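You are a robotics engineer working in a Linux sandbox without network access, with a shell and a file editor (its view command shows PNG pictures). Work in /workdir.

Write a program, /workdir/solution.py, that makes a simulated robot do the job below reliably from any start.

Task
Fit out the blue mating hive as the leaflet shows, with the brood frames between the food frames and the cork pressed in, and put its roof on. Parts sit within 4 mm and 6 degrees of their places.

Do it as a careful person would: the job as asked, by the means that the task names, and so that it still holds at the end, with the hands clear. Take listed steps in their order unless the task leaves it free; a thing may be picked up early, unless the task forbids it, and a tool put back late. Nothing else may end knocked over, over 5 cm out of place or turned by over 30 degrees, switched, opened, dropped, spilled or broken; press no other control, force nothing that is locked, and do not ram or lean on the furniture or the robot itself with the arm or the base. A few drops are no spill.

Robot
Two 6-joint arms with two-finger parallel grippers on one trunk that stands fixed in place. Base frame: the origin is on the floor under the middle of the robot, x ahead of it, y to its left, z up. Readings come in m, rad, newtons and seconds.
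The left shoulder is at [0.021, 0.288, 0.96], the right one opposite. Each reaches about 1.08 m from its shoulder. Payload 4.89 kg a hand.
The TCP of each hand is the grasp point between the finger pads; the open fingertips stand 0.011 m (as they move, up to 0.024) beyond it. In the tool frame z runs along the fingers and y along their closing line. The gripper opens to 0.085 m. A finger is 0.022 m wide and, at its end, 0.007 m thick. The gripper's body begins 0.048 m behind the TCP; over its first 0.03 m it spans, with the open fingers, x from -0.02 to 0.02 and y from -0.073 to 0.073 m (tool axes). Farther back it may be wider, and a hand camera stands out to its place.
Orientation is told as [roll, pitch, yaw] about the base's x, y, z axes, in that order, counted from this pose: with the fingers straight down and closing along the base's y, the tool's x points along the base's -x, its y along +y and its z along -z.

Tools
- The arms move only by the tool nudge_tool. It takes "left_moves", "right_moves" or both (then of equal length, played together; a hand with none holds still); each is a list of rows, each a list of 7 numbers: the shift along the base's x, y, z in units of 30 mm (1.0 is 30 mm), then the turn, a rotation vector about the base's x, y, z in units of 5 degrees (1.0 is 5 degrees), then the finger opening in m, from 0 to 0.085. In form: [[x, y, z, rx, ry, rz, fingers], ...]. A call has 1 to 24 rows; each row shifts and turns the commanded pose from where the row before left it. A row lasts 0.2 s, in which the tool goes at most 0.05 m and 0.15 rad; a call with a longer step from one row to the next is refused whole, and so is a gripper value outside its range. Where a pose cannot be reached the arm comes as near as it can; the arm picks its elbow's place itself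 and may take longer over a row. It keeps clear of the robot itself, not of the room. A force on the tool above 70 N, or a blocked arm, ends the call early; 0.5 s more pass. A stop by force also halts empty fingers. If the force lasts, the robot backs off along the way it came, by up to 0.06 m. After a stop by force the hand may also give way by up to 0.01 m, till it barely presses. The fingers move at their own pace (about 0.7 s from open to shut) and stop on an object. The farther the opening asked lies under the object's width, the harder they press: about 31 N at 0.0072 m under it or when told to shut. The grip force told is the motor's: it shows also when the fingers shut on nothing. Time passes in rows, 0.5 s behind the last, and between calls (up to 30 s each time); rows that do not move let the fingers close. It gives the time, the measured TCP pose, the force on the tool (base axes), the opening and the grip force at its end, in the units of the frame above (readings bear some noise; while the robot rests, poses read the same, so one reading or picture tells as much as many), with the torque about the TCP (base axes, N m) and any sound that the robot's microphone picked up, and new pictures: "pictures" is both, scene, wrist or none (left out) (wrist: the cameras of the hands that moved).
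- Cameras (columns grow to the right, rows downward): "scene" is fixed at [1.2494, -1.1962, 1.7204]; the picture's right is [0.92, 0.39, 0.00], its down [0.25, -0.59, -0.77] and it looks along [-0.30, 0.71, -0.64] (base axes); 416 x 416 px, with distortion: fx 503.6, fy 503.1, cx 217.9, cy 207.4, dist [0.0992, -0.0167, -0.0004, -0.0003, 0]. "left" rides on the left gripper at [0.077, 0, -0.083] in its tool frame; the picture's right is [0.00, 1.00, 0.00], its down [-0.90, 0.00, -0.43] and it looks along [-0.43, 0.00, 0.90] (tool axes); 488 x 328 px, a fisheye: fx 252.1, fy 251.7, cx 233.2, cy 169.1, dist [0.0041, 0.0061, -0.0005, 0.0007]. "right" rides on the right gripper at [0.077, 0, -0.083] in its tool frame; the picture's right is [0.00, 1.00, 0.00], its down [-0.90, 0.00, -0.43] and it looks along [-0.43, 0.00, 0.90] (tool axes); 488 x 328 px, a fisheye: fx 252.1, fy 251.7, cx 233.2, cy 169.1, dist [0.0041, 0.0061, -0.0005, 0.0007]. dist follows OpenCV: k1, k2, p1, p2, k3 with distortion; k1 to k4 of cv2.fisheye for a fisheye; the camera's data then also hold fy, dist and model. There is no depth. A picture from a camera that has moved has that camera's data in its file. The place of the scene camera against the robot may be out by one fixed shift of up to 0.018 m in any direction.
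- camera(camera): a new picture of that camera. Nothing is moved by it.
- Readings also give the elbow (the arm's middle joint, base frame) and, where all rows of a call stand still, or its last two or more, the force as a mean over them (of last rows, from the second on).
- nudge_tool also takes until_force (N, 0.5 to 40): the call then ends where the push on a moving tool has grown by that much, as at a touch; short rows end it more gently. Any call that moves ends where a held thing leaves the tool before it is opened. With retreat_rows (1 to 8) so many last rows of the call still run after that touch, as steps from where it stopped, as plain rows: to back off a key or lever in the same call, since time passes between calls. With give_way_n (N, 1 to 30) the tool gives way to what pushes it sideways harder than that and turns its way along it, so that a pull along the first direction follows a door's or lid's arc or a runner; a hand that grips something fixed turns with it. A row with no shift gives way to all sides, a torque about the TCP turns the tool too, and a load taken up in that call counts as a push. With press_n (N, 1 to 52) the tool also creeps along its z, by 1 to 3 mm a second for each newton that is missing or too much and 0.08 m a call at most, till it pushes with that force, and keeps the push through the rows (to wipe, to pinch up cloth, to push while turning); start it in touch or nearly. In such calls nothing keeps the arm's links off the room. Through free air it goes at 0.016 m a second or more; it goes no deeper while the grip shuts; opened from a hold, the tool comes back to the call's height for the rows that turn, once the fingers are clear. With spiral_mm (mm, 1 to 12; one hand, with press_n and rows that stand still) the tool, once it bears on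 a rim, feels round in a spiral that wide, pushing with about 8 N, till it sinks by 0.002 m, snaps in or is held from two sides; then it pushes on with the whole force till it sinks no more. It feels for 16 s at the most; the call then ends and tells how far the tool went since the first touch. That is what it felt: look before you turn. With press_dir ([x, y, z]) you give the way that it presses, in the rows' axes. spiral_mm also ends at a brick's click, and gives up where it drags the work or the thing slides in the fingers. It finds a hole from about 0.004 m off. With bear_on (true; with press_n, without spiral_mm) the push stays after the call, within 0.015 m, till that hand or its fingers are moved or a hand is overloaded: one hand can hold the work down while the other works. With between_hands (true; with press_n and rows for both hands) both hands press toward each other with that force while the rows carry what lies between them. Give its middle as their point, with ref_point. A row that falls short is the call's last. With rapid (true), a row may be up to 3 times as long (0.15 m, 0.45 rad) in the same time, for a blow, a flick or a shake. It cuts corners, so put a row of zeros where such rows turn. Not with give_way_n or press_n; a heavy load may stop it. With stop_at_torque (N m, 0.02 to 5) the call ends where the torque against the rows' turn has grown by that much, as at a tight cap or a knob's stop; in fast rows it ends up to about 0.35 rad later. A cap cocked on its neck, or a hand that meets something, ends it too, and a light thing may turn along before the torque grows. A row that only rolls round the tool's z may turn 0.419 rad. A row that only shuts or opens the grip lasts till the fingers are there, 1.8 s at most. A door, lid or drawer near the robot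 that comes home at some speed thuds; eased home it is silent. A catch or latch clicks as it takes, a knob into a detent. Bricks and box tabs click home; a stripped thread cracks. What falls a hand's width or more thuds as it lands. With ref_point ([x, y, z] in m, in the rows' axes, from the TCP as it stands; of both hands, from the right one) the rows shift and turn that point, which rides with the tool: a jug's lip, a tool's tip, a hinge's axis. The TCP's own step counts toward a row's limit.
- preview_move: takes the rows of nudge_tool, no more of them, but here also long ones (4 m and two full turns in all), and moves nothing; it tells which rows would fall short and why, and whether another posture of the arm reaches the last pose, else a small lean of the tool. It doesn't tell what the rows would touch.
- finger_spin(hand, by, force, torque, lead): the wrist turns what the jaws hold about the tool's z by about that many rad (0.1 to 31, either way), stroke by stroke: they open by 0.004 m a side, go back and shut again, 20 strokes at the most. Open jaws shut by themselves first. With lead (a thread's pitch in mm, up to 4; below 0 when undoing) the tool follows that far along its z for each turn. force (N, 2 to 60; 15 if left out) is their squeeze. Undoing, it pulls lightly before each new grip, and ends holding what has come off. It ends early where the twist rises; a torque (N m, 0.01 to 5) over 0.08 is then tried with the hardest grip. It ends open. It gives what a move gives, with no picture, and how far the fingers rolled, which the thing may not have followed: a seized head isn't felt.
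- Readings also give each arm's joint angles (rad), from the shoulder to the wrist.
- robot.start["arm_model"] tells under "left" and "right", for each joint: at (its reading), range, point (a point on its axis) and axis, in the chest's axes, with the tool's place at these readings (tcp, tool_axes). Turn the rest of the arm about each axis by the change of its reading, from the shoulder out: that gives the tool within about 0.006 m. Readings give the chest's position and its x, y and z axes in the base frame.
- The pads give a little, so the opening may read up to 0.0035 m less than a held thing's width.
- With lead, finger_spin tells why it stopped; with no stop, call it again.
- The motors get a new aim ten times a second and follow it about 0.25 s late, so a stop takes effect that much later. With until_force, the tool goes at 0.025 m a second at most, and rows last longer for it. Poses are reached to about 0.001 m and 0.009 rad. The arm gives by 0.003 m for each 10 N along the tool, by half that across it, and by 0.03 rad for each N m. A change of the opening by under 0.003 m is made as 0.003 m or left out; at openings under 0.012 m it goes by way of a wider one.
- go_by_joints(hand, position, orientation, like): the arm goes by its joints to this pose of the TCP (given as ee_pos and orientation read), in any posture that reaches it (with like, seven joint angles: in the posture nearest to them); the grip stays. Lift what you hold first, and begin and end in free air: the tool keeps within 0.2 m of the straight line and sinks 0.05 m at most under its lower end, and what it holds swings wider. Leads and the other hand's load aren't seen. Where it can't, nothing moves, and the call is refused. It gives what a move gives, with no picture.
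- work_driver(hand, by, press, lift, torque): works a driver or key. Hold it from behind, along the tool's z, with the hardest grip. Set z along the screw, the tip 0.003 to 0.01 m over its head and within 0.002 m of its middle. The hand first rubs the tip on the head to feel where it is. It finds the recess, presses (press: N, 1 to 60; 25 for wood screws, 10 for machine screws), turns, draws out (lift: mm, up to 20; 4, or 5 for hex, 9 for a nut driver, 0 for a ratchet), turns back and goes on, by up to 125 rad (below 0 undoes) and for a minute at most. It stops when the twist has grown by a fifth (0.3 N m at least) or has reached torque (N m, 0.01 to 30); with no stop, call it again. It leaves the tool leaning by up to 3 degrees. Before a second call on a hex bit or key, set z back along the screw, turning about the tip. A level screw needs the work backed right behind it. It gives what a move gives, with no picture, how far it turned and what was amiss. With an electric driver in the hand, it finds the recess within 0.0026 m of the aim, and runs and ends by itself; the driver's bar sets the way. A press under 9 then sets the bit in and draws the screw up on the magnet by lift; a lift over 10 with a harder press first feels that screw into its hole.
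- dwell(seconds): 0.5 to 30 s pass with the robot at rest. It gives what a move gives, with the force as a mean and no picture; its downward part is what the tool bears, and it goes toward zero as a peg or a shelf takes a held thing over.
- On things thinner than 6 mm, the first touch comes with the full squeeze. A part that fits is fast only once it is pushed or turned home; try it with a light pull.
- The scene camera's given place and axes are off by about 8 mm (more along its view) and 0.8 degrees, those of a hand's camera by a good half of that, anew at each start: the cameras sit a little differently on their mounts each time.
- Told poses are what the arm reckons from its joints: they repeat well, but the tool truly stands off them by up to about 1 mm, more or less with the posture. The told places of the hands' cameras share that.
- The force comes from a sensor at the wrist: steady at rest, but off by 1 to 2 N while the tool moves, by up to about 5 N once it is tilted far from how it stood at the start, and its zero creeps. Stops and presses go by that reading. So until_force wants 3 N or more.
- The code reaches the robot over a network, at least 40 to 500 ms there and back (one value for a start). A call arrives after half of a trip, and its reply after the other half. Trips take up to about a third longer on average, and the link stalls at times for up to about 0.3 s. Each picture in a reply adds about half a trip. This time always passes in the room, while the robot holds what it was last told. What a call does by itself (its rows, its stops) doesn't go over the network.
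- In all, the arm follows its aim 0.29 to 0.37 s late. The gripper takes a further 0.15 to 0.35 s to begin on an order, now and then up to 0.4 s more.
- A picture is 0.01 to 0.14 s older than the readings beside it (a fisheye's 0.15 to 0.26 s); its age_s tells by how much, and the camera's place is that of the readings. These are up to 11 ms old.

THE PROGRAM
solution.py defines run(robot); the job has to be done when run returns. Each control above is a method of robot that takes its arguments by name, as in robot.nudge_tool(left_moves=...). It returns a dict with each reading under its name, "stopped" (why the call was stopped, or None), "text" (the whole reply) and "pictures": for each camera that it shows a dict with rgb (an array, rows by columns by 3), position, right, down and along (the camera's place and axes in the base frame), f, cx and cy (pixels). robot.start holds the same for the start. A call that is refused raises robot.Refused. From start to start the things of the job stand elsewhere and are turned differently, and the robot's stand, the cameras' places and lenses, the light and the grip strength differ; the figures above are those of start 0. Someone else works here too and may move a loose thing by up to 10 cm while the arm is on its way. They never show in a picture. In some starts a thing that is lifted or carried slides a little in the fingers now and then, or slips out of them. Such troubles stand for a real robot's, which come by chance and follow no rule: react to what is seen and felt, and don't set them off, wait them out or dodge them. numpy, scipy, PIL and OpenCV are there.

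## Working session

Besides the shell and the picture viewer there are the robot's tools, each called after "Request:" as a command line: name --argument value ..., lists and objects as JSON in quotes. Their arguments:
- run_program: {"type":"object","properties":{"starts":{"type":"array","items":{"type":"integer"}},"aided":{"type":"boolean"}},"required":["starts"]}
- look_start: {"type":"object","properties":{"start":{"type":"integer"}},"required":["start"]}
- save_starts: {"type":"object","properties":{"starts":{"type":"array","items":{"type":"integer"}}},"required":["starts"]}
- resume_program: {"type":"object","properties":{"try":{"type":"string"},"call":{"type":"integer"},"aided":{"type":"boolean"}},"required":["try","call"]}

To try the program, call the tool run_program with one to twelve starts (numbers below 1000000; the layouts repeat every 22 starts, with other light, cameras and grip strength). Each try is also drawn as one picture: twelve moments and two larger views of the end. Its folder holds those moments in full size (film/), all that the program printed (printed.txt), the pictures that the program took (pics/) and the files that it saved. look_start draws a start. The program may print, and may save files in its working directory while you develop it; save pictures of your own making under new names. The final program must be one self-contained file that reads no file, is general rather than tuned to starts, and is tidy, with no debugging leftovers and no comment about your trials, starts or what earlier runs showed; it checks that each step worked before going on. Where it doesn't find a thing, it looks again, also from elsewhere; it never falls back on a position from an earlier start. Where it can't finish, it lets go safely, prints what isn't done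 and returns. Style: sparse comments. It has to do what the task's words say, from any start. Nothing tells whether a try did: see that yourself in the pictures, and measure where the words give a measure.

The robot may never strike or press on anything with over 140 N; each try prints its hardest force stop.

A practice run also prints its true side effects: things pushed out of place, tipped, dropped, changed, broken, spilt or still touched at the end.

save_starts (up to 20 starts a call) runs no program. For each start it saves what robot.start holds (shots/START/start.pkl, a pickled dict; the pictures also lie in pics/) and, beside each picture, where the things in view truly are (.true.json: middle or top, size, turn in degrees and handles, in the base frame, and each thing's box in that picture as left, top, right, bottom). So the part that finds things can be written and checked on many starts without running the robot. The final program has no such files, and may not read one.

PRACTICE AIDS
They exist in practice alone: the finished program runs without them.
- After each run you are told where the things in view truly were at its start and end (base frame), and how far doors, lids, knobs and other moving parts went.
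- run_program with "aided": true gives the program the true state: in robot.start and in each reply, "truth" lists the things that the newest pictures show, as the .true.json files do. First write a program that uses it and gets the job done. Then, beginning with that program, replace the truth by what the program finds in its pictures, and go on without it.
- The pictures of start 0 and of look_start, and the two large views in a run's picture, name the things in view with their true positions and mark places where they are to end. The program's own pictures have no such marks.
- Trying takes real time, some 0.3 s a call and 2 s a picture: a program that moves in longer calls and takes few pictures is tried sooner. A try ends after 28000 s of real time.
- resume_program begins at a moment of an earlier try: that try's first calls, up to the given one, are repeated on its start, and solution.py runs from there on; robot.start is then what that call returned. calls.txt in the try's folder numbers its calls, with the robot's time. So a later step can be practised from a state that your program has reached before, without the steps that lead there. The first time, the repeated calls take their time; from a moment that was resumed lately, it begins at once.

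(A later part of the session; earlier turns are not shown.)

```bash
cd /workdir; ls; wc -l dev/src/*; cat dev/src/60_job.py
```

```text
__pycache__
dev
log.txt
pics
runs
shots
solution.py
start0
view
   92 dev/src/10_head.py
  141 dev/src/20_models.py
  298 dev/src/30_vision.py
  104 dev/src/40_arm.py
   86 dev/src/50_parts.py
  685 dev/src/60_job.py
 1406 total


# ---------------------------------------------------------------- the job

def backed(T, distance):
    """The tool pose drawn back as steeply as the fingers can pass what is between them."""
    return shift(*unit(UP - T[:3, 1] * T[2, 1]) * distance) @ T


class Job:
    GLIMPSED, FOUND = 0.15, 0.3
    LEANS = (-2, 2, *range(-60, 61, 5))
    DITHER = ((0, 0), (1.2, 0), (-1.2, 0), (0, 1.2), (0, -1.2), (2.4, 0), (-2.4, 0), (1.5, 1.5), (-1.5, -1.5),
              (1.5, -1.5), (-1.5, 1.5), (0, 2.4), (0, -2.4), (3.6, 0), (-3.6, 0))

    def __init__(self, robot):
        self.robot = robot
        self.arm = Arm(robot, 'right')
        self.mount = np.eye(4)
        self.camera = inv(self.arm.pose) @ View(robot.start['pictures']['right']).told
        self.hand = Thing('hand', gripper(85), self.arm.pose)
        self.hive, self.rack = Thing('hive', HIVE, level=TABLE), Thing('rack', LOADED_RACK, level=TABLE)
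        self.leaflet = Thing('leaflet', LEAFLET, level=TABLE)
        self.parts = kit(self.hive)
        self.anchor = self.hive
        self.held = self.grip = self.source = self.doubted = self.table = None

    def others(self, *things):
        return [t for t in (self.hive, self.rack, self.leaflet, *self.parts) if t.local is not None and t not in things]

    def over_table(self, points):
        """How far the points lie within the part of the table on which things were seen to stand."""
        return -(np.atleast_2d(points)[:, :2] @ self.table[:, :2].T + self.table[:, 2]).max()

    def room(self, place, part):
        """The level distance from a place to the nearest thing that stands up there, other than the part."""
        solid = np.concatenate([apply(other.pose, other.shape.edges[::2, :3]) for other in self.others(part)])
        return norm(solid[solid[:, 2] > TABLE + 0.01, :2] - place[:2]).min()

    def floor_at(self, point):
        return TABLE + BOARD * MM * (abs(apply(inv(self.rack.pose), point)[:2]).max() < 0.124)

    # -------- moving about

    def lifted(self, T, load=None):
        """The pose lifted till the hand and its load (points in the tool frame) pass over everything."""
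        if load is None:
            load = apply(self.held.local, self.held.shape.corners) if self.held else np.empty((0, 3))
        top = max(thing.corners[:, 2].max() for thing in self.others(self.held, self.leaflet)) + 0.02
        return shift(z=max(0, top - apply(T, np.r_[gripper(20).corners, load])[:, 2].min())) @ T

    def raised(self, T, load=None):
        """The same, but tilted outward a little where the arm would fall short up there."""
        axis = np.cross(self.arm.outward(T[:3, 3]), UP)
        for tilt in range(0, 15, 2):
            P = self.lifted(shift(*T[:3, 3]) @ turn(*axis * tilt * DEG) @ shift(*-T[:3, 3]) @ T, load)
            if self.arm.posture(P)[0] > Arm.SPARE:
                break
        return P

    def travel(self, T, **options):
        """Up, over and down to the pose."""
        start, end = self.raised(self.arm.pose), self.raised(T)
        between = [self.arm.drawn_in(self.lifted(P)) for P in self.arm.line(start, end)]
        self.arm.move(self.arm.drawn_in(start), *between, end, T, **options)
        if self.arm.stopped or norm((self.arm.pose - T)[:3, 3]) > 0.02:
            raise Trouble('the arm did not get where it was sent')

    def view(self):
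        """The picture that came with the last move."""
        self.hand.pose = self.arm.pose
        fingers = Thing('hand', gripper(round(self.arm.gap / MM)), self.arm.pose)
        return View(self.arm.reply['pictures']['right'], self.mount, [fingers])

    def viewpoint(self, target, yaw, distance, lean=0.0):
        """A pose from which the camera looks at the target; the hand tilts outward where it must."""
        for tilt in range(0, 60, 5):
            T = turn(*np.cross(self.arm.outward(target), UP) * tilt * DEG) @ hand(yaw, lean)
            T = self.lifted(shift(*(target - apply(T @ self.camera, [0, 0, distance]))) @ T)
            if self.arm.posture(T)[0] > Arm.SPARE:
                break
        return T if self.arm.reaches(T) and self.clear(T, 0.085, self.others(self.held)) else None

    def look_from(self, *poses):
        views = []
        for T in poses:
            if T is not None:
                with contextlib.suppress(Trouble):
                    self.travel(T, look=True)
                    views.append(self.view())
        return views

    # -------- finding things

    def survey(self):
        """Finds the hive, calibrates the hand camera on it, and finds the rack and the parts."""
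        Arm(self.robot, 'left').move(shift(0.42, 0.45, 1.2) @ hand())
        scene = [View(self.robot.start['pictures']['scene'])]
        for thing in (self.hive, self.rack):
            guesses = search(thing.shape, FLAT, scene, [], (0.7, -0.1), 0.7, count=6)
            thing.pose = upright(best(rated_fits(thing, guesses, scene, [], (30, 30, 10, 1, 1, 10)))[1])
        views = self.calibrate()

        guesses = search(LEAFLET, FLAT, scene + views, [self.hive], self.hive.middle, 0.5, count=60)
        facing = [P for P in guesses if P[:3, 1] @ unit(P[:3, 3] - self.hive.middle) > 0.7]
        score, pose = best(rated_fits(self.leaflet, facing[:10], views, [self.hive], (30, 30, 1, 0.1, 0.1, 10), reaches=(12, 8, 4, 3)))
        self.leaflet.pose = pose if score > self.FOUND else None

        for yaw in (90, 0, 180, 270):
            views += self.look_from(self.viewpoint(self.rack.middle, yaw_of(self.rack.pose) + yaw * DEG, 0.36, -20 * DEG))
            if self.match(self.rack, search(LOADED_RACK, FLAT, views[-1:], [], self.rack.middle, 0.15), views[-1:], self.GLIMPSED) > self.FOUND:
                break
        self.rack.shape = RACK
        for part in self.parts:
            seen, near, radius = (views, self.hive, 0.5) if part.shape in BULKY else (views[-1:], self.rack, 0.3)
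            rests = part.rests if part.shape is HOLDER else [np.eye(4)]
            least = self.FOUND if part.shape in (LID, HOLDER, CORK) else self.GLIMPSED
            score = self.match(part, self.usual_poses(part, seen, near.middle, radius, rests), seen, least)
            if part.shape in BULKY and score < 1.3 * self.FOUND:
                with contextlib.suppress(Hopeless):
                    self.find(part)
            if part.local is not None and self.floor_at(part.middle) > TABLE:
                part.ride(self.rack)
        corners = np.concatenate([thing.corners for thing in self.others()])
        self.table = ConvexHull(corners[corners[:, 2] < TABLE + 0.03, :2]).equations

    def calibrate(self):
        hive = self.hive
        for _ in range(3):
            middle = apply(hive.pose, [0, 0, RIM * MM])
            bearing = self.arm.posture(shift(*middle) @ hand())[2]
            views = self.look_from(*(self.viewpoint(middle, bearing + yaw * DEG, distance, lean * DEG) for yaw, distance, lean
                                     in ((-135, 0.3, -15), (-45, 0.22, -5), (45, 0.3, -10), (135, 0.22, -5))))
            guesses = [mm(*aside) @ hive.pose for aside in itertools.product((-20, 0, 20), repeat=2)]
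            guesses += [P for view in views for P in search(HIVE, FLAT, [view], [], middle, 0.15, 3)]
            singles = [best(rated_fits(hive, guesses, [view], [], (20, 20, 10, 1, 1, 10), reaches=(12, 6, 3))) for view in views]
            yaw = yaw_of(best(singles)[1])
            middle = np.median([pose[:2, 3] for _, pose in singles], 0)
            trials = []
            for flip in (0, np.pi):
                self.mount[:] = np.eye(4)
                found = fit(hive.at(shift(*middle, TABLE) @ turn(z=yaw + flip)), views, [],
                            (8, 8, 0.3, 0.1, 0.1, 8), (14, 8, 4, 3, 2), calibrate=True)
                trials.append(([agreement(found, [view]) for view in views], found.pose, self.mount.copy()))
            scores, hive.pose, self.mount[:] = max(trials, key=lambda trial: sum(trial[0]))
            if min(scores) > 0.45 * max(*scores, 0.55):
                return views
        raise Hopeless('the hive was not found')

    def fits(self, thing, guesses, views):
        """Rated fits that keep to what is known of how the thing stands."""
        within = functools.partial(rated_fits, thing, guesses, views, self.others(thing))
        if thing.level is None:
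            sway = 10 if thing.tumbled else thing.sway
            return within((8, 8, max(1.5 if thing.shape.round else 3, sway / 2), sway, sway, 6))
        shifted = [] if thing.carrier else within((8, 8, 1, 0.15, 0.15, 6))
        return within((1.5, 1.5, 0.5, 0.15, 0.15, 0.7)) + [(score - 0.03, pose) for score, pose in shifted]

    def match(self, thing, guesses, views, least):
        """Takes the best fit from these guesses as the thing's pose, if the pictures bear it out."""
        score, pose = best(self.fits(thing, guesses, views))
        if score > least:
            thing.pose = pose
        return score if score > least else 0

    def refit(self, thing, views, least=GLIMPSED):
        """Brings a pose up to date where the thing has hardly moved; tells how surely it is still there."""
        return self.match(thing, [thing.pose if thing.level is None else upright(thing.pose, thing.level)], views, least)

    def follow(self, thing, views):
        """The same for a thing that stands flat and may have been shifted."""
        score = self.refit(thing, views)
        if score > self.FOUND or not views:
            return score
        guesses = search(thing.shape, [shift(z=thing.level)], views, [], thing.middle, 0.15, 3)
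        guesses = [P @ turn(z=np.pi * (abs(wrap(yaw_of(P) - yaw_of(thing.pose))) > np.pi / 2)) for P in guesses]
        return self.match(thing, guesses, views, max(1.5 * score, self.GLIMPSED)) or score

    def usual_poses(self, part, views, centre, radius, rests):
        """Where the part may stand in the rack, or lie flat in one of these ways."""
        if part.shape in (FEEDER, EXCLUDER, BROOD, FOOD):
            return [self.rack.pose @ mm(x, 54.5, RAIL) for x in RACK_SLOTS]
        if part.shape is SLIDE:
            return [self.rack.pose @ mm(-21.5, -85, BOARD)]
        poses = search(part.shape, [part.shape.resting(rest, TABLE + 0.005) for rest in rests], views, self.others(part), centre, radius, 3)
        return [part.shape.resting(P, self.floor_at(P[:3, 3])) if part.shape.round else P for P in poses]

    @staticmethod
    def borne(thing, others):
        """Whether the table, a board or another thing is there to bear it."""
        height = thing.corners[:, 2].min() - TABLE
        return height > -0.005 and (height < 0.013 or any(thing.clearance(other) < 0.004 for other in others))

    def rummage(self, part, views, centre, radius):
        """Rated poses, the best first, for a part that may lie any way up, on the table or on top of something."""
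        if not views:
            return []
        shape, others, part.tumbled = part.shape, self.others(part), False

        def plausible(rated):
            return sorted((r for r in rated if norm((apply(r[1], shape.middle) - centre)[:2]) < 1.5 * radius
                           and self.borne(part.at(r[1]), others)), key=first, reverse=True)

        usual = self.usual_poses(part, views, centre, radius, part.rests) + [part.base.pose @ seat for seat in part.seats()[:1]]
        rated = plausible((1.1 * score, pose, False) for score, pose in self.fits(part, usual, views))
        if part.home is None and best(rated)[0] > 1.3 * self.FOUND:
            return rated
        tips = [turn(y=tilt * DEG) @ turn(z=side * DEG) for tilt in range(0, 181, 30)
                for side in range(0, 1 if shape.round or tilt % 180 == 0 else 180, 30)]
        guesses = [] if part.local is None else [mm(*aside) @ pose for pose in (part.pose, shape.resting(part.pose, TABLE + 0.005))
                                                 for aside in itertools.product((-12, 0, 12), repeat=2)]
        for height in (4, 50, 100, 130):
            rests = [shape.resting(tip, TABLE + height * MM) for tip in tips]
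            guesses += search(shape, rests, views, others, centre, radius, 2)[:24 if height < 10 else 8]
        guesses += [P @ turn(z=np.pi) for P in guesses if shape is COVER]
        for score, pose in rated_fits(part, guesses, views, others, (15, 15, 15, 20, 20, 20), reaches=(10, 7, 5, 4, 3, 2),
                                      pivot=shift(*shape.middle)):
            rated.append((score * (0.7 if part.home is None else 1), pose @ turn(z=np.pi * (shape is SLIDE and pose[2, 1] > 0.5)), True))
        return plausible(rated)

    def outlooks(self, thing):
        """Poses from which to look at the thing's last place, the best first."""
        distance = 0.22 + norm(thing.corners - thing.middle).max() * 0.7
        skin = thing.shape.skin[::3]
        points, normals = apply(thing.pose, skin[:, :3]), skin[:, 3:6] @ thing.pose[:3, :3].T
        rated = []
        for k in range(4):
            T = self.viewpoint(thing.middle, yaw_of(thing.pose) + (k + 0.5) * np.pi / 2, distance, 5 * DEG)
            if T is not None:
                eye = (T @ self.camera)[:3, 3]
                area = np.maximum((normals * unit(eye - points)).sum(1), 0)
                for other in self.others(self.held):
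                    area[other.hides(eye, points)] = 0
                spin = abs(self.arm.posture(T)[1] - self.arm.posture(self.arm.pose)[1])
                rated.append((area.sum() * (1 - 0.04 * spin), T))
        return [T for _, T in sorted(rated, key=first, reverse=True)]

    def leads(self, part):
        """Poses that the part seems to have, from pictures of its last place and then of the table all round."""
        places = []
        for near in [part] * (part.local is not None) + [self.rack, self.hive]:
            sides = [near.pose @ turn(z=k * np.pi / 2) for k in range(4)]
            views = self.look_from(*self.outlooks(part) if near is part else
                                   (self.viewpoint(apply(P, [-0.13, 0, 0]), yaw_of(P), 0.35, -15 * DEG) for P in sides))
            if near is self.rack:
                self.follow(near, views)
            rated = self.rummage(part, views, near.middle, 0.2 if near is part else 0.35)
            fresh = (pose for score, pose, _ in rated if score > self.GLIMPSED
                     and all(norm(apply(pose, part.shape.middle) - place) > 0.03 for place in places))
            for pose in itertools.islice(fresh, 2):
                places.append(apply(pose, part.shape.middle))
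                yield pose

    def find(self, part, doubt=False):
        """Looks till the part is seen; if it is not where it was, then from all sides. Gives the pictures that show it."""
< truncated lines 274-418 >
...eck_hold(self.view())
        T = pose @ inv(part.local)
        self.arm.move(self.raised(T))
        for aside in self.DITHER[:9]:
            if any(aside):
                self.arm.slide(UP * 0.005)
                self.trim(shift(*pose[:2, :2] @ aside * MM, self.arm.pose[2, 3] - T[2, 3]) @ T)
            self.lower(self.arm.pose[2, 3] - T[2, 3] + 0.01, step=0.003)
            if self.arm.pose[2, 3] - T[2, 3] < 0.004:
                break
        self.let_go()

    def free_hand(self):
        """What is still held goes back to where it was taken from; what has fallen is to be looked for below."""
        part = self.held
        if part:
            self.arm.send([], hold=5)
            if self.holding(self.grip):
                grip = self.grip._replace(grasp=inv(part.local))
                poses = itertools.chain([self.source], self.spots(part))
                return self.set_down(next((pose for _, pose, _ in self.stagings(part, [grip], poses, 45 * DEG)), self.source))
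            self.let_go()
            part.pose = part.shape.resting(part.pose, TABLE)

    # -------- making a part easier to take

    def awkwardness(self, part, pose):
        """Grows with the lean that the hand needs, if something stands over the part, and most if no grip gets it to its seat."""
        plan = self.plan(part, pose)
        covered = any(part.at(mm(z=z) @ pose).clearance(other) < -0.002 for z in range(20, 100, 10) for other in self.others(part))
        return covered + (2 if plan is None else max(0, tilt_of(plan.grasp @ DOWN) - 36 * DEG))

    def pull_out(self, part):
        """Slides a part to where it is easier to take, if there is such a place."""
        now = self.awkwardness(part, part.pose)
        flat = abs(part.pose[2, np.ptp(part.shape.corners, axis=0).argmin()]) > 0.95
        if now < 0.3 or part.shape.round or not flat or part.corners[:, 2].min() > TABLE + 0.015:
            return False
        rated = [(self.awkwardness(part, shift(*way * 0.7) @ part.pose), way) for way in self.ways(part)]
        return any(self.drag(part, way) for then, way in sorted(rated, key=first) if then < now - 0.1)

    def regrip(self, part, views):
        """Takes the part by whatever is in reach and puts it down afresh, best so that one grip then gets it to its seat."""
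        grips = {}
        for plan in itertools.islice(self.grips(part, part.pose, part.holds, range(-180, 180, 10)), 300):
            grips.setdefault(plan.kind, plan)
        options = [option for slant in (0, 45 * DEG) if grips
                   for option in itertools.islice(self.stagings(part, grips.values(), self.spots(part), slant), 30)]
        if not options:
            for way in sorted(self.ways(part), key=lambda way: -self.room(part.middle + way, part))[:12]:
                if self.drag(part, way):
                    break
            raise Trouble(f'no grip reaches the {part.name}')
        plan, pose, _ = next((option for option in options if self.plan(part, option[2])), options[-1])
        self.take(part, plan, views)
        self.set_down(pose)

    def stagings(self, part, grips, spots, slant):
        """For each spot: a grip, the pose to let go at, slanted if the hand needs that, and the pose that the part then tips over to."""
        for spot in spots:
            middle, floor = shift(*apply(spot, part.shape.middle)), part.at(spot).corners[:, 2].min()
            for plan in grips:
                rest = min((spot @ spin for spin in part.spins), key=lambda P: round((P @ plan.grasp)[2, 2], 1))
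                T = rest @ plan.grasp
                pose, excess = rest, tilt_of(T @ DOWN) - 55 * DEG
                if slant and excess < slant and floor < TABLE + 0.012:
                    pose = part.shape.resting(middle @ turn(*unit(np.cross(UP, T[:3, 2])) * max(excess, 0)) @ inv(middle) @ rest, floor)
                    lowest = apply(pose @ plan.grasp, gripper(round(plan.opening / MM)).corners)[:, 2].min()
                    pose = shift(z=np.clip(floor + 0.002 - lowest, 0, 0.015)) @ pose
                if self.suits(part, plan, pose, plan.opening):
                    yield plan, pose, rest
                    break

    def ways(self, part):
        """Free ways along which a part could be slid, the short ones and those toward the robot first."""
        inward = -self.arm.outward(part.middle)
        gaps = {other: min(0.015, part.at(mm(z=4) @ part.pose).clearance(other) - MM) for other in self.others(part)}
        for length, angle in itertools.product((0.04, 0.06, 0.09, 0.12), sorted(range(-160, 181, 20), key=abs)):
            way = apply(turn(z=angle * DEG), inward * length)
            if self.over_table(part.middle + way) > min(0.05, self.over_table(part.middle)) and all(
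                    part.at(shift(*way * k + UP * 0.004) @ part.pose).clearance(other) > gap
                    for k in (0.5, 1) for other, gap in gaps.items()):
                yield way

    def drag(self, part, way):
        """Slides the part under the shut fingertips; tells whether there was a place to press on."""
        skin = part.shape.skin[part.shape.skin[:, 3:6] @ part.pose[2, :3] > 0.7]
        spots = apply(part.pose, skin[:, :3])
        aside = norm((spots - part.middle)[:, :2])
        near = (aside < 0.06) & ~part.hides(part.middle + UP, spots + UP * MM)
        spots = spots[near][np.argsort((aside + 2 * spots[:, 2])[near])]
        outward = self.arm.outward(part.middle)
        for tilt, spot, yaw in itertools.product(range(0, 46, 5), spots[::1 + len(spots) // 40], (0, 45, -45, 90)):
            T = turn(*np.cross(outward, UP) * tilt * DEG) @ hand(np.arctan2(outward[1], outward[0]) + yaw * DEG)
            T = shift(*spot + UP * (0.003 + 0.011 * np.sin(tilt * DEG))) @ T @ shift(z=-fingertip(0))
            if self.passable(T) and self.clear(T, 0.0, self.others()) and self.clear(shift(*way) @ T, 0.0, self.others(part)):
                self.travel(backed(T, 0.015), grip=0.0)
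                self.arm.fingers(0.0)
                self.lower(0.03)
                self.arm.send([(way * 0, way * 0)] * 3 + [(way / 12, way * 0)] * 12, press_n=13, press_dir=[0, 0, -1])
                self.arm.slide(UP * 0.05, step=0.01)
                part.pose = shift(*way) @ part.pose
                return True
        return False

    def spots(self, part):
        """Free poses to put the part down at: where it first stood, then on the table with the most room around."""
        if part.home is not None and norm((part.home - part.pose)[:3, 3]) > 0.01:
            yield part.home
        others = self.others(part)
        places = [p for p in part.middle[:2] + np.mgrid[-12:13, -12:13].reshape(2, -1).T * 0.04 if self.over_table(p) > 0.03]
        for place in sorted(places, key=lambda p: 0.1 * norm(p - self.arm.base[:2]) - self.room(p, part))[:25]:
            for rest, yaw in itertools.product(part.rests, range(0, 360, 30)):
                pose = turn(z=yaw * DEG) @ rest @ shift(*-part.shape.middle)
                pose = part.shape.resting(shift(*place) @ pose, self.floor_at([*place, TABLE]))
                there = part.at(mm(z=6) @ pose)
                if self.over_table(there.corners) > -0.02 and all(there.clearance(other) > 0.005 for other in others):
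                    yield pose

    # -------- placing

    def aim(self, rise, aside=(0, 0)):
        """The tool pose that holds the part this far over its place. With the slide, the hand leans clear of the wall."""
        part = self.held
        for lean in range(10 if part.shape is SLIDE else 1):
            T = part.entry(self.grip.seat) @ turn(x=lean * DEG) @ inv(part.local)
            if part.shape is not SLIDE or Thing('hand', gripper(28), self.hive.pose @ T).clearance(self.hive) > 0.5 * MM:
                break
        return shift(z=rise) @ part.base.pose @ mm(*aside) @ T

    def glance(self, T, thing):
        """A pose near this one from which the camera sees much of the thing, past what the hand holds."""
        self.arm.send([], look=True)
        view, edges, outward = self.view(), thing.shape.edges[::3], self.arm.outward(T[:3, 3])
        rated = [(0, T)]
        for back, aside, rise in itertools.product((0, 0.06, 0.12, 0.18), (-0.18, -0.09, 0, 0.09, 0.18), (0, 0.06, 0.12)):
            P = self.raised(shift(*np.cross(UP, outward) * aside - outward * back + UP * rise) @ T)
            load = self.held.at(P @ self.held.local)
            if self.arm.reaches(P) and self.over_table(load.middle) > 0.04:
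                seen = view.moved(P @ inv(self.arm.pose)).shows(apply(thing.pose, edges[:, :3]), thing, [load])
                rated.append((abs(edges[seen, 3:5]).sum(0).prod(), P))
        return best(rated)[1]

    def sight(self):
        """From the last picture, updates the held part and its base; tells whether that is in sight."""
        view = self.view()
        self.check_hold(view)
        seen = self.follow(self.anchor, [view])
        if self.held.base is not self.anchor:
            self.refit(self.held.base, [view])
        return seen

    def trim(self, target):
        """Goes to the tool pose, with the held part's origin as near to its aim as the arm steps."""
        self.arm.move(target)
        for _ in range(3):
            error = ((target - self.arm.pose) @ self.held.local)[:3, 3] * [1, 1, 0]
            if abs(error).max() < 0.55 * MM:
                break
            self.arm.slide(np.rint(error / MM) * MM)

    def place(self):
        """Lowers the held part into its seat by sight, and by feel where it catches."""
        part, rise = self.held, self.held.mouth
        above = self.raised(self.aim(rise))
        for aside in (part.shape in BULKY, True):
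            self.travel(self.glance(above, self.anchor) if aside else above, look=True)
            if self.sight():
                break
        else:
            raise Trouble('the hive is not in sight')
        if not self.arm.reaches(self.aim(rise), spare=-0.01) or tilt_of(self.aim(rise) @ DOWN) > 70 * DEG:
            raise Trouble(f'the {part.name} has swung in the fingers')
        off_wall = -4 * (part.shape is SLIDE)
        self.arm.move(self.raised(self.aim(rise, (0, 3 * off_wall))))
        self.arm.move(self.aim(rise, (0, off_wall)), step=0.02, until_force=6)
        if self.arm.stopped:
            self.arm.slide(UP * 0.015)
            rise = ((self.arm.pose - self.aim(0)) @ part.local)[2, 3]
        over_rim, within = iter(self.DITHER), iter(self.DITHER)
        while aside := next(over_rim if (on_rim := part.shape is SLIDE or rise > 0.025) else within, None):
            self.arm.send([], look=True)
            if part.shape in BULKY:
                self.check_hold(self.view())
            else:
                self.sight()
            self.trim(self.aim(rise, np.multiply(aside[::-1] if on_rim else aside, 1 + (part.shape is ROOF))))
            self.lower(rise + (0.0 if part.shape is SLIDE else 0.012))
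            height = ((self.arm.pose - self.aim(0)) @ part.local)[2, 3]
            if height < part.leeway:
                return self.let_go()
            rise = height + 0.005
            self.arm.slide(UP * 0.005)
        raise Trouble(f'the {part.name} does not go in')

    def touch(self, T):
        """The height at which the fingertips meet something under this pose."""
        self.arm.move(shift(z=T[2, 3] - self.arm.pose[2, 3]) @ self.arm.pose, T, step=0.01)
        self.lower(0.04)
        return self.arm.pose[2, 3]

    def press(self, part):
        """Pushes the part home with the shut fingertips, unless it stands cocked; tells by touch whether it is home."""
        top = apply(part.nearest_seat(), [0, 0, part.shape.corners[:, 2].max()])
        poses = [shift(*top + UP * 0.02) @ hand(yaw_of(self.arm.pose @ DOWN) + k * np.pi / 2) @ shift(z=-fingertip(0)) for k in range(4)]
        above = next((T for T in poses if self.passable(T)), poses[0])
        self.travel(above, grip=0.0)
        self.arm.fingers(0.0)
        floor = self.touch(shift(*self.hive.pose[:3, 1] * 0.03) @ above)
        height = self.touch(above) - floor
        for _ in range(2 * int(0.009 < height < 0.0185)):
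            self.arm.send([], hold=8, press_n=40)
            height = self.touch(above) - floor
            if height < 0.014:
                break
        self.arm.slide(UP * 0.06)
        self.arm.fingers(0.05)
        return 0.009 < height < 0.014

    def seated(self, part):
        """Whether the part is seen to sit in its place; in doubt, it is looked at from elsewhere too."""
        guesses = [inv(part.base.pose) @ part.nearest_seat(), part.local]
        views = []
        for T in [self.arm.pose] * (part.shape not in BULKY) + self.outlooks(part)[:2]:
            views += self.look_from(T)
            if not views:
                continue
            self.refit(self.anchor, views)
            if self.match(part, [part.base.pose @ guess for guess in guesses], views, self.GLIMPSED) and part.miss() < part.tolerance:
                return True
        return False

    # -------- the steps

    def attempt(self, part, doubt):
        views = self.find(part, doubt)
        if part.miss() > 0.7 * part.tolerance:
            if self.pull_out(part):
                raise Trouble(f'the {part.name} lies out of the way')
            plan = self.plan(part, part.pose)
            if plan is None:
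                self.regrip(part, views)
                raise Trouble(f'the {part.name} lies the wrong way')
            self.take(part, plan, views)
            self.place()
        part.ride(part.base)
        if not (self.press(part) if part.shape is CORK else self.seated(part)):
            raise Trouble(f'the {part.name} does not sit right')
        part.level = part.nearest_seat()[2, 3]
        part.pose = upright(part.pose, part.level)

    def install(self, part):
            try:
                if tried or part.shape is ROOF:
                    self.free_hand()
                    self.follow(self.anchor, self.look_from(*self.outlooks(self.anchor)[:2]))
                self.attempt(part, doubt=tried > 1)
                break
            except (Trouble, self.robot.Refused) as trouble:
                reason = str(trouble)
        else:
            raise Hopeless(reason)
        if part.shape is COVER:
            part.ride(None)
            self.hive.ride(part)
            self.anchor = part

    def withdraw(self):
        for _ in range(3):
            with contextlib.suppress(Trouble, self.robot.Refused):
                self.free_hand()
                return self.travel(shift(0.5, -0.3, 1.1) @ hand(), grip=0.085)


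def run(robot):
    job = Job(robot)
    left = list(job.parts)
    try:
        job.survey()
        while left:
            job.install(left[0])
            left.pop(0)
    except Hopeless as reason:
        print(f'Stopped: {reason}. Not fitted: {", ".join(part.name for part in left)}.')
    job.withdraw()
```

```bash
cd /workdir; sed -n 272,420p dev/src/60_job.py
```

```text
    def clear(self, T, opening, things):
        """Whether the hand can come down to the pose."""
        shape = gripper(round(opening / MM), camera=True)
        wrist, _ = self.arm.wrist_joints(T)
        if apply(T, shape.corners)[:, 2].min() < TABLE + 0.5 * MM or wrist[:, 2].min() < TABLE + 0.07:
            return False
        return all(thing.shape.distance(apply(inv(thing.pose), wrist)).min() > 0.065
                   and all(Thing('hand', shape, backed(T, d)).clearance(thing) > 0.8 * MM for d in (0, 0.015, 0.04))
                   for thing in things)

    def passable(self, T, load=None):
        return self.arm.reaches(T, backed(T, 0.02), self.raised(T, load))

    def suits(self, part, plan, pose, opening):
        """Whether the hand can be at the part, with this grip, when the part has this pose."""
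        T = pose @ plan.grasp
        return (tilt_of(T @ DOWN) < 62 * DEG and self.passable(T, apply(inv(plan.grasp), part.shape.corners))
                and self.clear(T, opening, self.others(part)))

    def grips(self, part, pose, holds, leans):
        """The grips that can take the part at this pose, the most upright first."""
        roll = self.arm.posture(self.arm.pose)[1]
        options = []
        for hold, lean in itertools.product(holds, leans):
            aim = mm(*hold.point) @ hand(hold.yaw * DEG, lean * DEG)
            pick = pose @ aim
            if tilt_of(pick @ DOWN) < 55 * DEG and abs(pick[2, 1]) < 0.7 and self.arm.reaches(pick, spare=-0.02):
                cost = hold.cost + np.hypot(tilt_of(pick @ DOWN) / DEG, lean) * 1.4 + 0.3 * abs(self.arm.posture(pick)[1] - roll)
                cost += 60 * abs(pick[2, 1]) + 20 * norm((part.base.pose @ part.seat @ aim @ self.camera - self.hive.pose)[:2, 3])
                if part.shape in (LID, HOLDER, CORK):
                    eye = (backed(pick, 0.045) @ self.camera)[:3, 3]
                    cost += 60 * sum(t.hides(eye, part.at(pose).corners[::5]).mean() for t in (self.rack, self.hive))
                kind = hold, round(lean / 20)
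                options.append((cost + 12 * part.tried[kind], hold, kind, aim))
        for room, (_, hold, kind, aim) in itertools.product((0.014, 0.008), sorted(options, key=first)):
            width = hold.width * MM
            for depth in range(hold.depth, -2, -2):
                plan = Plan(aim @ shift(z=depth * MM - fingertip(width)), width, width + room, kind)
                if self.clear(pose @ plan.grasp, width + 0.004, [part.at(pose)]) and self.suits(part, plan, pose, plan.opening):
                    yield plan

    def plan(self, part, pose):
        """A grip that works both at this pose and at the part's seat."""
        for plan in self.grips(part, pose, [hold for hold in part.holds if hold.cost < 100], self.LEANS):
            for seat in part.seats():
                entry = part.base.pose @ part.entry(seat)
                above = self.lifted(entry @ plan.grasp, apply(inv(plan.grasp), part.shape.corners))
                if (part.shape is SLIDE or self.arm.reaches(above)) and self.suits(part, plan, entry, plan.width + 0.004):
                    return plan._replace(seat=seat)
        return None

    # -------- taking and letting go

    def lower(self, distance, step=0.0015):
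        """Gently down, till something stops the hand."""
        self.arm.slide(-UP * distance, step=step, until_force=4)

    def holding(self, plan):
        return abs(self.arm.gap - plan.width) < 0.004 and self.arm.gap > MM

    def take(self, part, plan, views):
        """Has a close look and grips. A part that is hard to see from close by is taken if it is found there twice."""
        before = part.pose
        part.tried[plan.kind] += 1
        self.travel(backed(before @ plan.grasp, 0.045), grip=plan.opening, look=True)
        close = self.view()
        twice = self.doubted is not None and norm((self.doubted - before)[:3, 3]) < 0.003
        if not (self.refit(part, [close]) or twice) or norm((part.pose - before)[:2, 3]) > 0.008:
            self.doubted = before
            raise Trouble(f'the {part.name} is no longer where it was')
        self.refit(part, [*views, close])
        target = part.pose @ plan.grasp
        for _ in range(2):
            self.arm.move(backed(target, 0.03))
        self.arm.slide((target - self.arm.pose)[:3, 3], step=0.003, until_force=4)
        if self.arm.stopped and norm((target - self.arm.pose)[:3, 3]) > 0.004:
            raise Trouble(f'the fingers met something at the {part.name}')
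        if np.ptp(part.corners[:, 2]) < 0.012:
            self.lower(0.008)
            self.arm.slide(UP * 0.002)
        self.arm.fingers(max(0.0, plan.width - 0.012))
        if not self.holding(plan):
            self.arm.fingers(plan.opening)
            raise Trouble(f'the {part.name} was not gripped')
        self.hand.pose, self.source = self.arm.pose, part.pose
        part.home = part.pose if part.home is None else part.home
        part.ride(self.hand)
        part.local, part.level, part.tumbled, self.held, self.grip = inv(plan.grasp), None, False, part, plan
        self.arm.slide(UP * 0.03, step=0.01)

    def check_hold(self, view):
        """Measures how the part sits between the fingers, which leave it free to slide and to swing."""
        part, plan = self.held, self.grip
        if not self.holding(plan):
            raise Trouble(f'the {part.name} left the fingers')
        pivot = plan.grasp @ shift(z=fingertip(plan.width) - 0.005)
        pads, units = self.hand.pose @ inv(plan.grasp) @ pivot, np.repeat([MM, DEG], 3)
        slack = (1.5, 1, 1.2, 0.3, 0.3, 0.01) if part.shape.round else (1.5, 1, 1.2, 1, 0.8, 0.7)
        others = self.others(part)

        def rated(x, z, swing):
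            found = fit(part.at(pads @ mm(x, 0, z) @ turn(y=swing * DEG) @ inv(pivot)), [view], others, slack, pivot=pivot)
            x, y, z, twist, swing, _ = departure(inv(pads) @ found.pose @ pivot) / units
            likely = (1 - 0.15 * min(1, (x / 4) ** 2 + (z / 3) ** 2)) * (1 - 0.45 * min(1, (swing / 10) ** 2))
            likely *= np.exp(-(y / 4) ** 2 - (twist / 6) ** 2)
            return likely * agreement(found, [view], others), found.pose

        starts = [(departure(inv(pads) @ part.pose @ pivot) / units)[::2], (0, 0, 0), (2.5, 0, 0), (-2.5, 0, 0)]
        starts += [(*pads[2, :3:2] * -sink, 0) for sink in (-3, 4, 8)] + [(0, 0, 5), (0, 0, -5)] * (not part.shape.round)
        score, pose = best(rated(*start) for start in starts)
        if score < 1.1 * self.FOUND and not part.shape.round:
            starts = itertools.product((-6, -2, 2, 6), (-2, 2, 6, 10), range(-72, 73, 8))
            score, pose = best([(score, pose), *(rated(*start) for start in starts)])
        if score > self.GLIMPSED:
            part.pose = shift(*self.hand.pose[:3, 0] * part.bevel) @ pose

    def let_go(self):
        self.hand.pose = self.arm.pose
        self.held.ride(None)
        self.held = None
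        self.arm.fingers(min(max(self.arm.gap, self.grip.width) + 0.007, 0.085))
        self.arm.slide((backed(self.arm.pose, 0.05) - self.arm.pose)[:3, 3], step=0.015)

    def set_down(self, pose):
        """Puts what is held at a pose that is not its seat; feels for the way in if it is stopped short."""
        part = self.held
        self.travel(self.raised(pose @ inv(part.local)), look=True)
        self.check_hold(self.view())
        T = pose @ inv(part.local)
        self.arm.move(self.raised(T))
        for aside in self.DITHER[:9]:
            if any(aside):
                self.arm.slide(UP * 0.005)
                self.trim(shift(*pose[:2, :2] @ aside * MM, self.arm.pose[2, 3] - T[2, 3]) @ T)
            self.lower(self.arm.pose[2, 3] - T[2, 3] + 0.01, step=0.003)
            if self.arm.pose[2, 3] - T[2, 3] < 0.004:
                break
        self.let_go()

    def free_hand(self):
        """What is still held goes back to where it was taken from; what has fallen is to be looked for below."""
        part = self.held
        if part:
            self.arm.send([], hold=5)
            if self.holding(self.grip):
                grip = self.grip._replace(grasp=inv(part.local))
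                poses = itertools.chain([self.source], self.spots(part))
                return self.set_down(next((pose for _, pose, _ in self.stagings(part, [grip], poses, 45 * DEG)), self.source))
```

```bash
cd /workdir; cat dev/src/50_parts.py; cat dev/debug.py
```

```text
# ---------------------------------------------------------------- the parts

# point: where to grip (mm); yaw: the closing line's turn from the part's y (degrees); width: the part's width there;
# depth: how far the fingertips go beyond the point; cost: how much less it is liked, counted in degrees of lean.
Hold = collections.namedtuple('Hold', 'point yaw width depth cost', defaults=[0])
Plan = collections.namedtuple('Plan', 'grasp width opening kind seat', defaults=[None])


class Part(Thing):
    """A part with its seat on a base.

    mouth: the height (mm) for the last look before it goes in. leeway: how high (mm) it may stop and still be in.
    turns: the ways round that it fits. rests: how it can lie on a table. sway: how far (degrees) it may stand askew.
    bevel: how much farther (mm) from the camera its rounded edges make it look in the hand.
    """

    def __init__(self, name, shape, base, seat, holds, mouth, leeway=3, turns=(0, 180), rests=(np.eye(4),), sway=1, bevel=0):
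        super().__init__(name, shape)
        self.base, self.seat, self.holds, self.rests, self.sway = base, seat, holds, rests, sway
        self.mouth, self.leeway, self.bevel = mouth * MM, leeway * MM, bevel * MM
        self.tolerance = max(4.5, leeway) * MM
        self.spins = [turn(z=angle * DEG) for angle in (range(0, 360, 15) if shape.round else turns)]
        self.home, self.tumbled, self.tried = None, False, collections.Counter()

    def seats(self):
        return [self.seat @ spin for spin in self.spins]

    def entry(self, seat):
        """Where the part is let go. The slide goes part way into its guides, leaning off the wall."""
        return seat @ mm(0, 1, 24) @ turn(x=4 * DEG) if self.shape is SLIDE else seat

    def nearest_seat(self):
        """The way to sit that is most like its present pose, in the base frame."""
        pose = inv(self.base.pose) @ self.pose
        seats = [self.seat @ turn(z=yaw_of(pose))] if self.shape.round else self.seats()
        return self.base.pose @ min(seats, key=lambda seat: norm(rotvec(inv(seat) @ pose)))

    def miss(self):
        """How far its worst corner is from where it belongs."""
        return norm(self.corners - apply(self.nearest_seat(), self.shape.corners)).max()


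def kit(hive):
    """The parts in the leaflet's order. The hive's entrance is at its -y side."""
    def either_way(point, yaw, *rest):
        return [Hold(point, yaw, *rest), Hold(point, yaw + 180, *rest)]

    def all_round(point, *rest):
        return [Hold(point, yaw, *rest) for yaw in range(0, 360, 15)]

    def spare(points, yaw, width, depth):
        return [hold for point in points for hold in either_way(point, yaw, width, depth, 100)]

    def frame(name, shape, x, handle=12, bar=20, body=16):
        holds = either_way((0, 0, 17), 0, 30, 7) + either_way((0, 0, 17), 90, handle, 6, 80)
        holds += spare([(0, y, 5) for y in (-55, -32, 32, 55)], 90, bar, 8) + spare([(0, -44, -40), (0, 44, -40), (0, 0, -71)], 90, body, 12)
        return Part(name, shape, hive, mm(x, 0, LEDGE), holds, mouth=37, rests=[turn(y=s * np.pi / 2) for s in BOTH], bevel=0.6)

    slide_holds = [Hold((0, -7, 59), 90, 28, 6), Hold((0, -7, 59), 270, 28, 6, 40), *either_way((0, -7, 52), 90, 28, 0, 60)]
    slide_holds += spare([(0, 0, 58), (-14, 0, 25), (14, 0, 25), (0, 0, 8)], 0, 4, 8)
    feeder_holds = either_way((17.5, 0, 1), 90, 3, 8) + either_way((-17.5, 0, 1), 90, 3, 8)
    feeder_holds += spare([(0, -51, 3), (0, 51, 3)], 0, 16, 4) + spare([(0, y, z) for y in (-36, 0, 36) for z in (-52, -2)], 90, 38, 8)
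    lid_holds = either_way((0, 0, 11), 0, 26, 6) + either_way((0, 0, 11), 90, 12, 6, 30) + spare([(0, y, -2) for y in (-36, 0, 36)], 90, 38, 8)
    feeder = Part('feeder', FEEDER, hive, mm(-69.6, 0, LEDGE), feeder_holds, mouth=37)
    cover = Part('inner cover', COVER, hive, mm(0, 0, RIM), either_way((0, 0, 14), 0, 14, 5) + either_way((0, 0, 14), 90, 44, 5, 8),
                 mouth=12, leeway=2, turns=(0,), sway=2, bevel=0.6)
    return [
        Part('entrance slide', SLIDE, hive, mm(0, -68.6, 10), slide_holds, mouth=14, leeway=5, turns=(0,),
             rests=[np.eye(4), turn(x=-np.pi / 2)]),
        feeder,
        Part('feeder lid', LID, feeder, mm(0, 0, 8), lid_holds, mouth=14, sway=8),
        frame('queen excluder', EXCLUDER, -42.8, handle=8, bar=8, body=4),
        frame('first brood frame', BROOD, 10.2),
        frame('second brood frame', BROOD, 41.2),
        frame('first food frame', FOOD, -20.8),
        frame('second food frame', FOOD, 72.1),
        cover,
        Part('queen cell holder', HOLDER, cover, mm(56.2, 32, 7), all_round((0, 0, 6), 20, 4) + all_round((0, 0, -12), 11, 4, 100),
             mouth=28, leeway=5, rests=[np.eye(4), turn(y=74 * DEG)], bevel=0.6),
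        Part('cork', CORK, cover, mm(-60, 0, 7), all_round((0, 0, 6), 30, 4) + all_round((0, 0, -10), 20, 8, 100),
             mouth=15, leeway=5.5, rests=[np.eye(4), turn(y=53 * DEG)]),
        Part('roof', ROOF, cover, mm(0, 0, -10), either_way((0, 0, 48), 0, 14, 7) + either_way((0, 0, 48), 90, 58, 7, 8),
             mouth=30, leeway=8, sway=2),
    ]


# ================================================================ DEBUG HOOKS
import pickle, sys, time, traceback
np.set_printoptions(precision=1, suppress=True, linewidth=200)
LOG = open('log.txt', 'w')
STATE = {'calls': 0, 'truth': {}, 'dumps': [], 'job': None}
TRUE = {HIVE: 'hive body', FEEDER: 'frame feeder', EXCLUDER: 'queen excluder', FOOD: 'food frame', BROOD: 'brood frame', LID: 'feeder lid',
        SLIDE: 'entrance slide', COVER: 'inner cover', HOLDER: 'queen cell holder', ROOF: 'hive roof', CORK: 'vent cork', RACK: 'frame rack', LOADED_RACK: 'frame rack'}


def log(*a):
    print(f"[{STATE['calls']}]", *a, file=LOG, flush=True)


def vs_truth(t):
    if t.local is None:
        return 'unknown'
    c = (t.shape.corners.max(0) + t.shape.corners.min(0)) / 2
    p = apply(t.pose, c)
    s = f"at {np.round(p * 1000).astype(int)} yaw {yaw_of(t.pose) / DEG:.1f} tilt {tilt_of(t.pose) / DEG:.1f}"
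    cands = [x for x in STATE['truth'].get(TRUE.get(t.shape), [])]
    if cands:
        x = min(cands, key=lambda x: norm(p - x['centre']))
        s += f" | err {(p - x['centre']) * 1000} dyaw {(yaw_of(t.pose) / DEG - x['yaw'] + 90) % 180 - 90:.1f} truetilt {x['tilt']}"
    return s


class Spy:
    def __init__(self, robot):
        self.robot, self.start, self.Refused = robot, robot.start, robot.Refused
        self.take(robot.start)

    def take(self, r):
        new = {}
        for t in r.get('truth') or []:
            if t not in new.setdefault(t['name'], []):
                new[t['name']].append(t)
        STATE['truth'].update(new)

    def __getattr__(self, name):
        def call(**k):
            r = getattr(self.robot, name)(**k)
            STATE['calls'] += 1
            self.take(r)
            STATE['npic'] = STATE.get('npic', 0) + ('right' in (r.get('pictures') or {}))
            if k.get('press_n'):
                log('   press', np.array(r['right_force']), np.array(r['right_ee_pos']) * 1000, r['text'][:150].split('time_s')[0].strip())
            if r['stopped'] and 'force on the tool change' not in r['stopped'] or 'short' in r['text'] or 'sound' in r['text'].lower():
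                log('   !', str(r['stopped'])[:60].replace('(right hand): the force on the tool changed', 'touch'), np.array(r['right_force']), np.array(r['right_ee_pos']) * 1000, [l for l in r['text'].split('\n') if 'short' in l or 'sound' in l.lower()])
            return r
        return call


def dump(tag):
    job = STATE['job']
    STATE['dumps'].append(dict(tag=tag, npic=STATE.get('npic', 0), call=STATE['calls'], mount=job.mount.copy(), gap=job.arm.gap, tool=job.arm.pose, held=job.held and job.held.name, grip=job.grip and tuple(job.grip._replace(kind=None)),
                               poses={t.name: t.pose for t in job.others()}, truth=dict(STATE['truth'])))


_rated_fits = rated_fits


def rated_fits(*a, **k):
    r = _rated_fits(*a, **k)
    STATE['score'] = best(r)[0]
    return r


INJECT = {}
SKIP = False
SEED = 0
_send, _place = Arm.send, Job.place


def place(self):
    name = self.held.name
    if name not in STATE.setdefault('carried', []) and STATE['rng'].random() < max([p for k, p in INJECT.items() if k in name], default=0):
        STATE['armed'] = True
    STATE['carried'].append(name)
    _place(self)


def send(self, steps, **k):
    if STATE.get('armed') and len(steps) > 4:
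        STATE['armed'] = False
        n = int(STATE['rng'].integers(1, len(steps)))
        grip = self.grip
        _send(self, steps[:max(n - 3, 0)])
        self.grip = self.gap + 0.012
        try:
            _send(self, steps[max(n - 3, 0):n + 1], hold=2)
        except Trouble:
            pass
        self.grip = grip
        log('INJECT', n, len(steps), self.pose[:3, 3] * 1000)
        raise Trouble('it slipped out of the fingers')
    _send(self, steps, **k)


Arm.send, Job.place = send, place


def hook(name, after):
    if not hasattr(Job, name):
        return
    f = getattr(Job, name)

    def g(self, *a, **k):
        t0 = time.process_time()
        try:
            r = f(self, *a, **k)
        except (Trouble, Hopeless) as e:
            if name in ('attempt', 'free_hand', 'install', 'survey') or name == 'find' and a[0] is self.anchor:
                log(name, type(e).__name__.upper(), e)
                dump('trouble')
            raise
        after(self, r, time.process_time() - t0, *a, **k)
        return r
    setattr(Job, name, g)


def seen(tag):
    def after(self, r, dt, thing, *a, **k):
        log(f"  {tag} {thing.name} {bool(r)} score {STATE.get('score', 0):.2f}", vs_truth(thing))
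        dump(f'{tag} {thing.name}')
    return after


def after_hold(self, r, dt, view):
    d = departure(self.held.local @ self.grip.grasp)
    log(f"  hold score {agreement(self.held, [view], self.others(self.held)):.2f} gap {self.arm.gap * 1000:.1f} slip {d[:3] / MM} {d[3:] / DEG} {dt:.1f}s", vs_truth(self.held))
    dump('hold ' + self.held.name)


def after_plan(self, r, dt, part, pose):
    if norm((pose - part.pose)[:3, 3]) > 1e-4:
        STATE['spent'] = STATE.get('spent', 0) + dt
    elif r is None:
        log('  plan NONE', part.name, f'{dt:.1f}s')
    else:
        log('  plan', part.name, f"w {r.width * 1000:.0f} grasp yaw {yaw_of(r.grasp @ DOWN) / DEG:.0f} lean {tilt_of(r.grasp @ DOWN) / DEG:.0f} tip {apply(r.grasp, [0, 0, fingertip(r.width)]) * 1000} seat yaw {yaw_of(r.seat) / DEG:.0f} {dt:.1f}s")


def after_lower(self, r, dt, *a, **k):
    p = self.held
    if p:
        d = inv(p.base.pose) @ self.arm.pose @ p.local
        log(f"  lower stopped {bool(self.arm.stopped)} part-seat {(d - p.seat)[:3, 3] * 1000} force {self.arm.force}")


hook('match', seen('match'))
hook('check_hold', after_hold)
hook('plan', after_plan)
hook('lower', after_lower)
hook('calibrate', lambda self, r, dt: log('mount', departure(self.mount) * [1000, 1000, 1000, 57, 57, 57], vs_truth(self.hive)))
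hook('seated', lambda self, r, dt, part: log('SEATED' if r else 'NOT SEATED', part.name, round(part.miss() * 1000, 1), (inv(part.base.pose) @ part.pose - part.seat)[:3, 3] * 1000))
hook('take', lambda self, r, dt, part, *a: log('fetched', part.name, True, f'gap {self.arm.gap * 1000:.1f}'))
hook('drag', lambda self, r, dt, part, way: log('dragged' if r else 'no drag', part.name, way * 1000))
hook('regrip', lambda self, r, dt, part, views: log('regripped', part.name, f'{dt:.1f}s'))
hook('rummage', lambda self, r, dt, part, views, c, radius: (log(f'  rummage {part.name} r{radius} n{len(views)} {dt:.0f}s', *[f'\n[{STATE["calls"]}]     {s:.2f} {t} ' + vs_truth(part.at(P)) for s, P, t in r[:2]]), dump('rummage ' + part.name)))
hook('attempt', lambda *a, **k: None)
hook('survey', lambda *a: None)
hook('find', lambda self, r, dt, part, *a: len(r) > 1 and (log('found', part.name, part.tumbled, vs_truth(part)), dump('found ' + part.name)))
hook('set_down', lambda self, r, dt, pose: log('set down', pose[:3, 3] * 1000))
hook('press', lambda self, r, dt, part: log('pressed', part.name, r))
hook('touch', lambda self, r, dt, T: log('touch', round(r * 1000, 1)))
hook('install', lambda *a: None)
hook('free_hand', lambda self, r, dt: None)
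hook('__init__', lambda self, r, dt, robot: STATE.update(job=self))
_run = run


_install = Job.install


def install(self, part):
    try:
        _install(self, part)
    except Hopeless as e:
        if not SKIP:
            raise
        print('SKIPPED', e)
        try:
            self.free_hand()
        except Trouble:
            pass


Job.install = install


def run(robot):
    STATE['rng'] = np.random.default_rng(int(np.asarray(robot.start['pictures']['scene']['rgb']).sum()) + SEED)
    try:
        _run(Spy(robot))
    except Exception:
        log(traceback.format_exc())
        print('EXC', sys.exc_info()[1])
    log('cpu', time.process_time())
    pickle.dump(STATE['dumps'], open('dumps.pkl', 'wb'))
```

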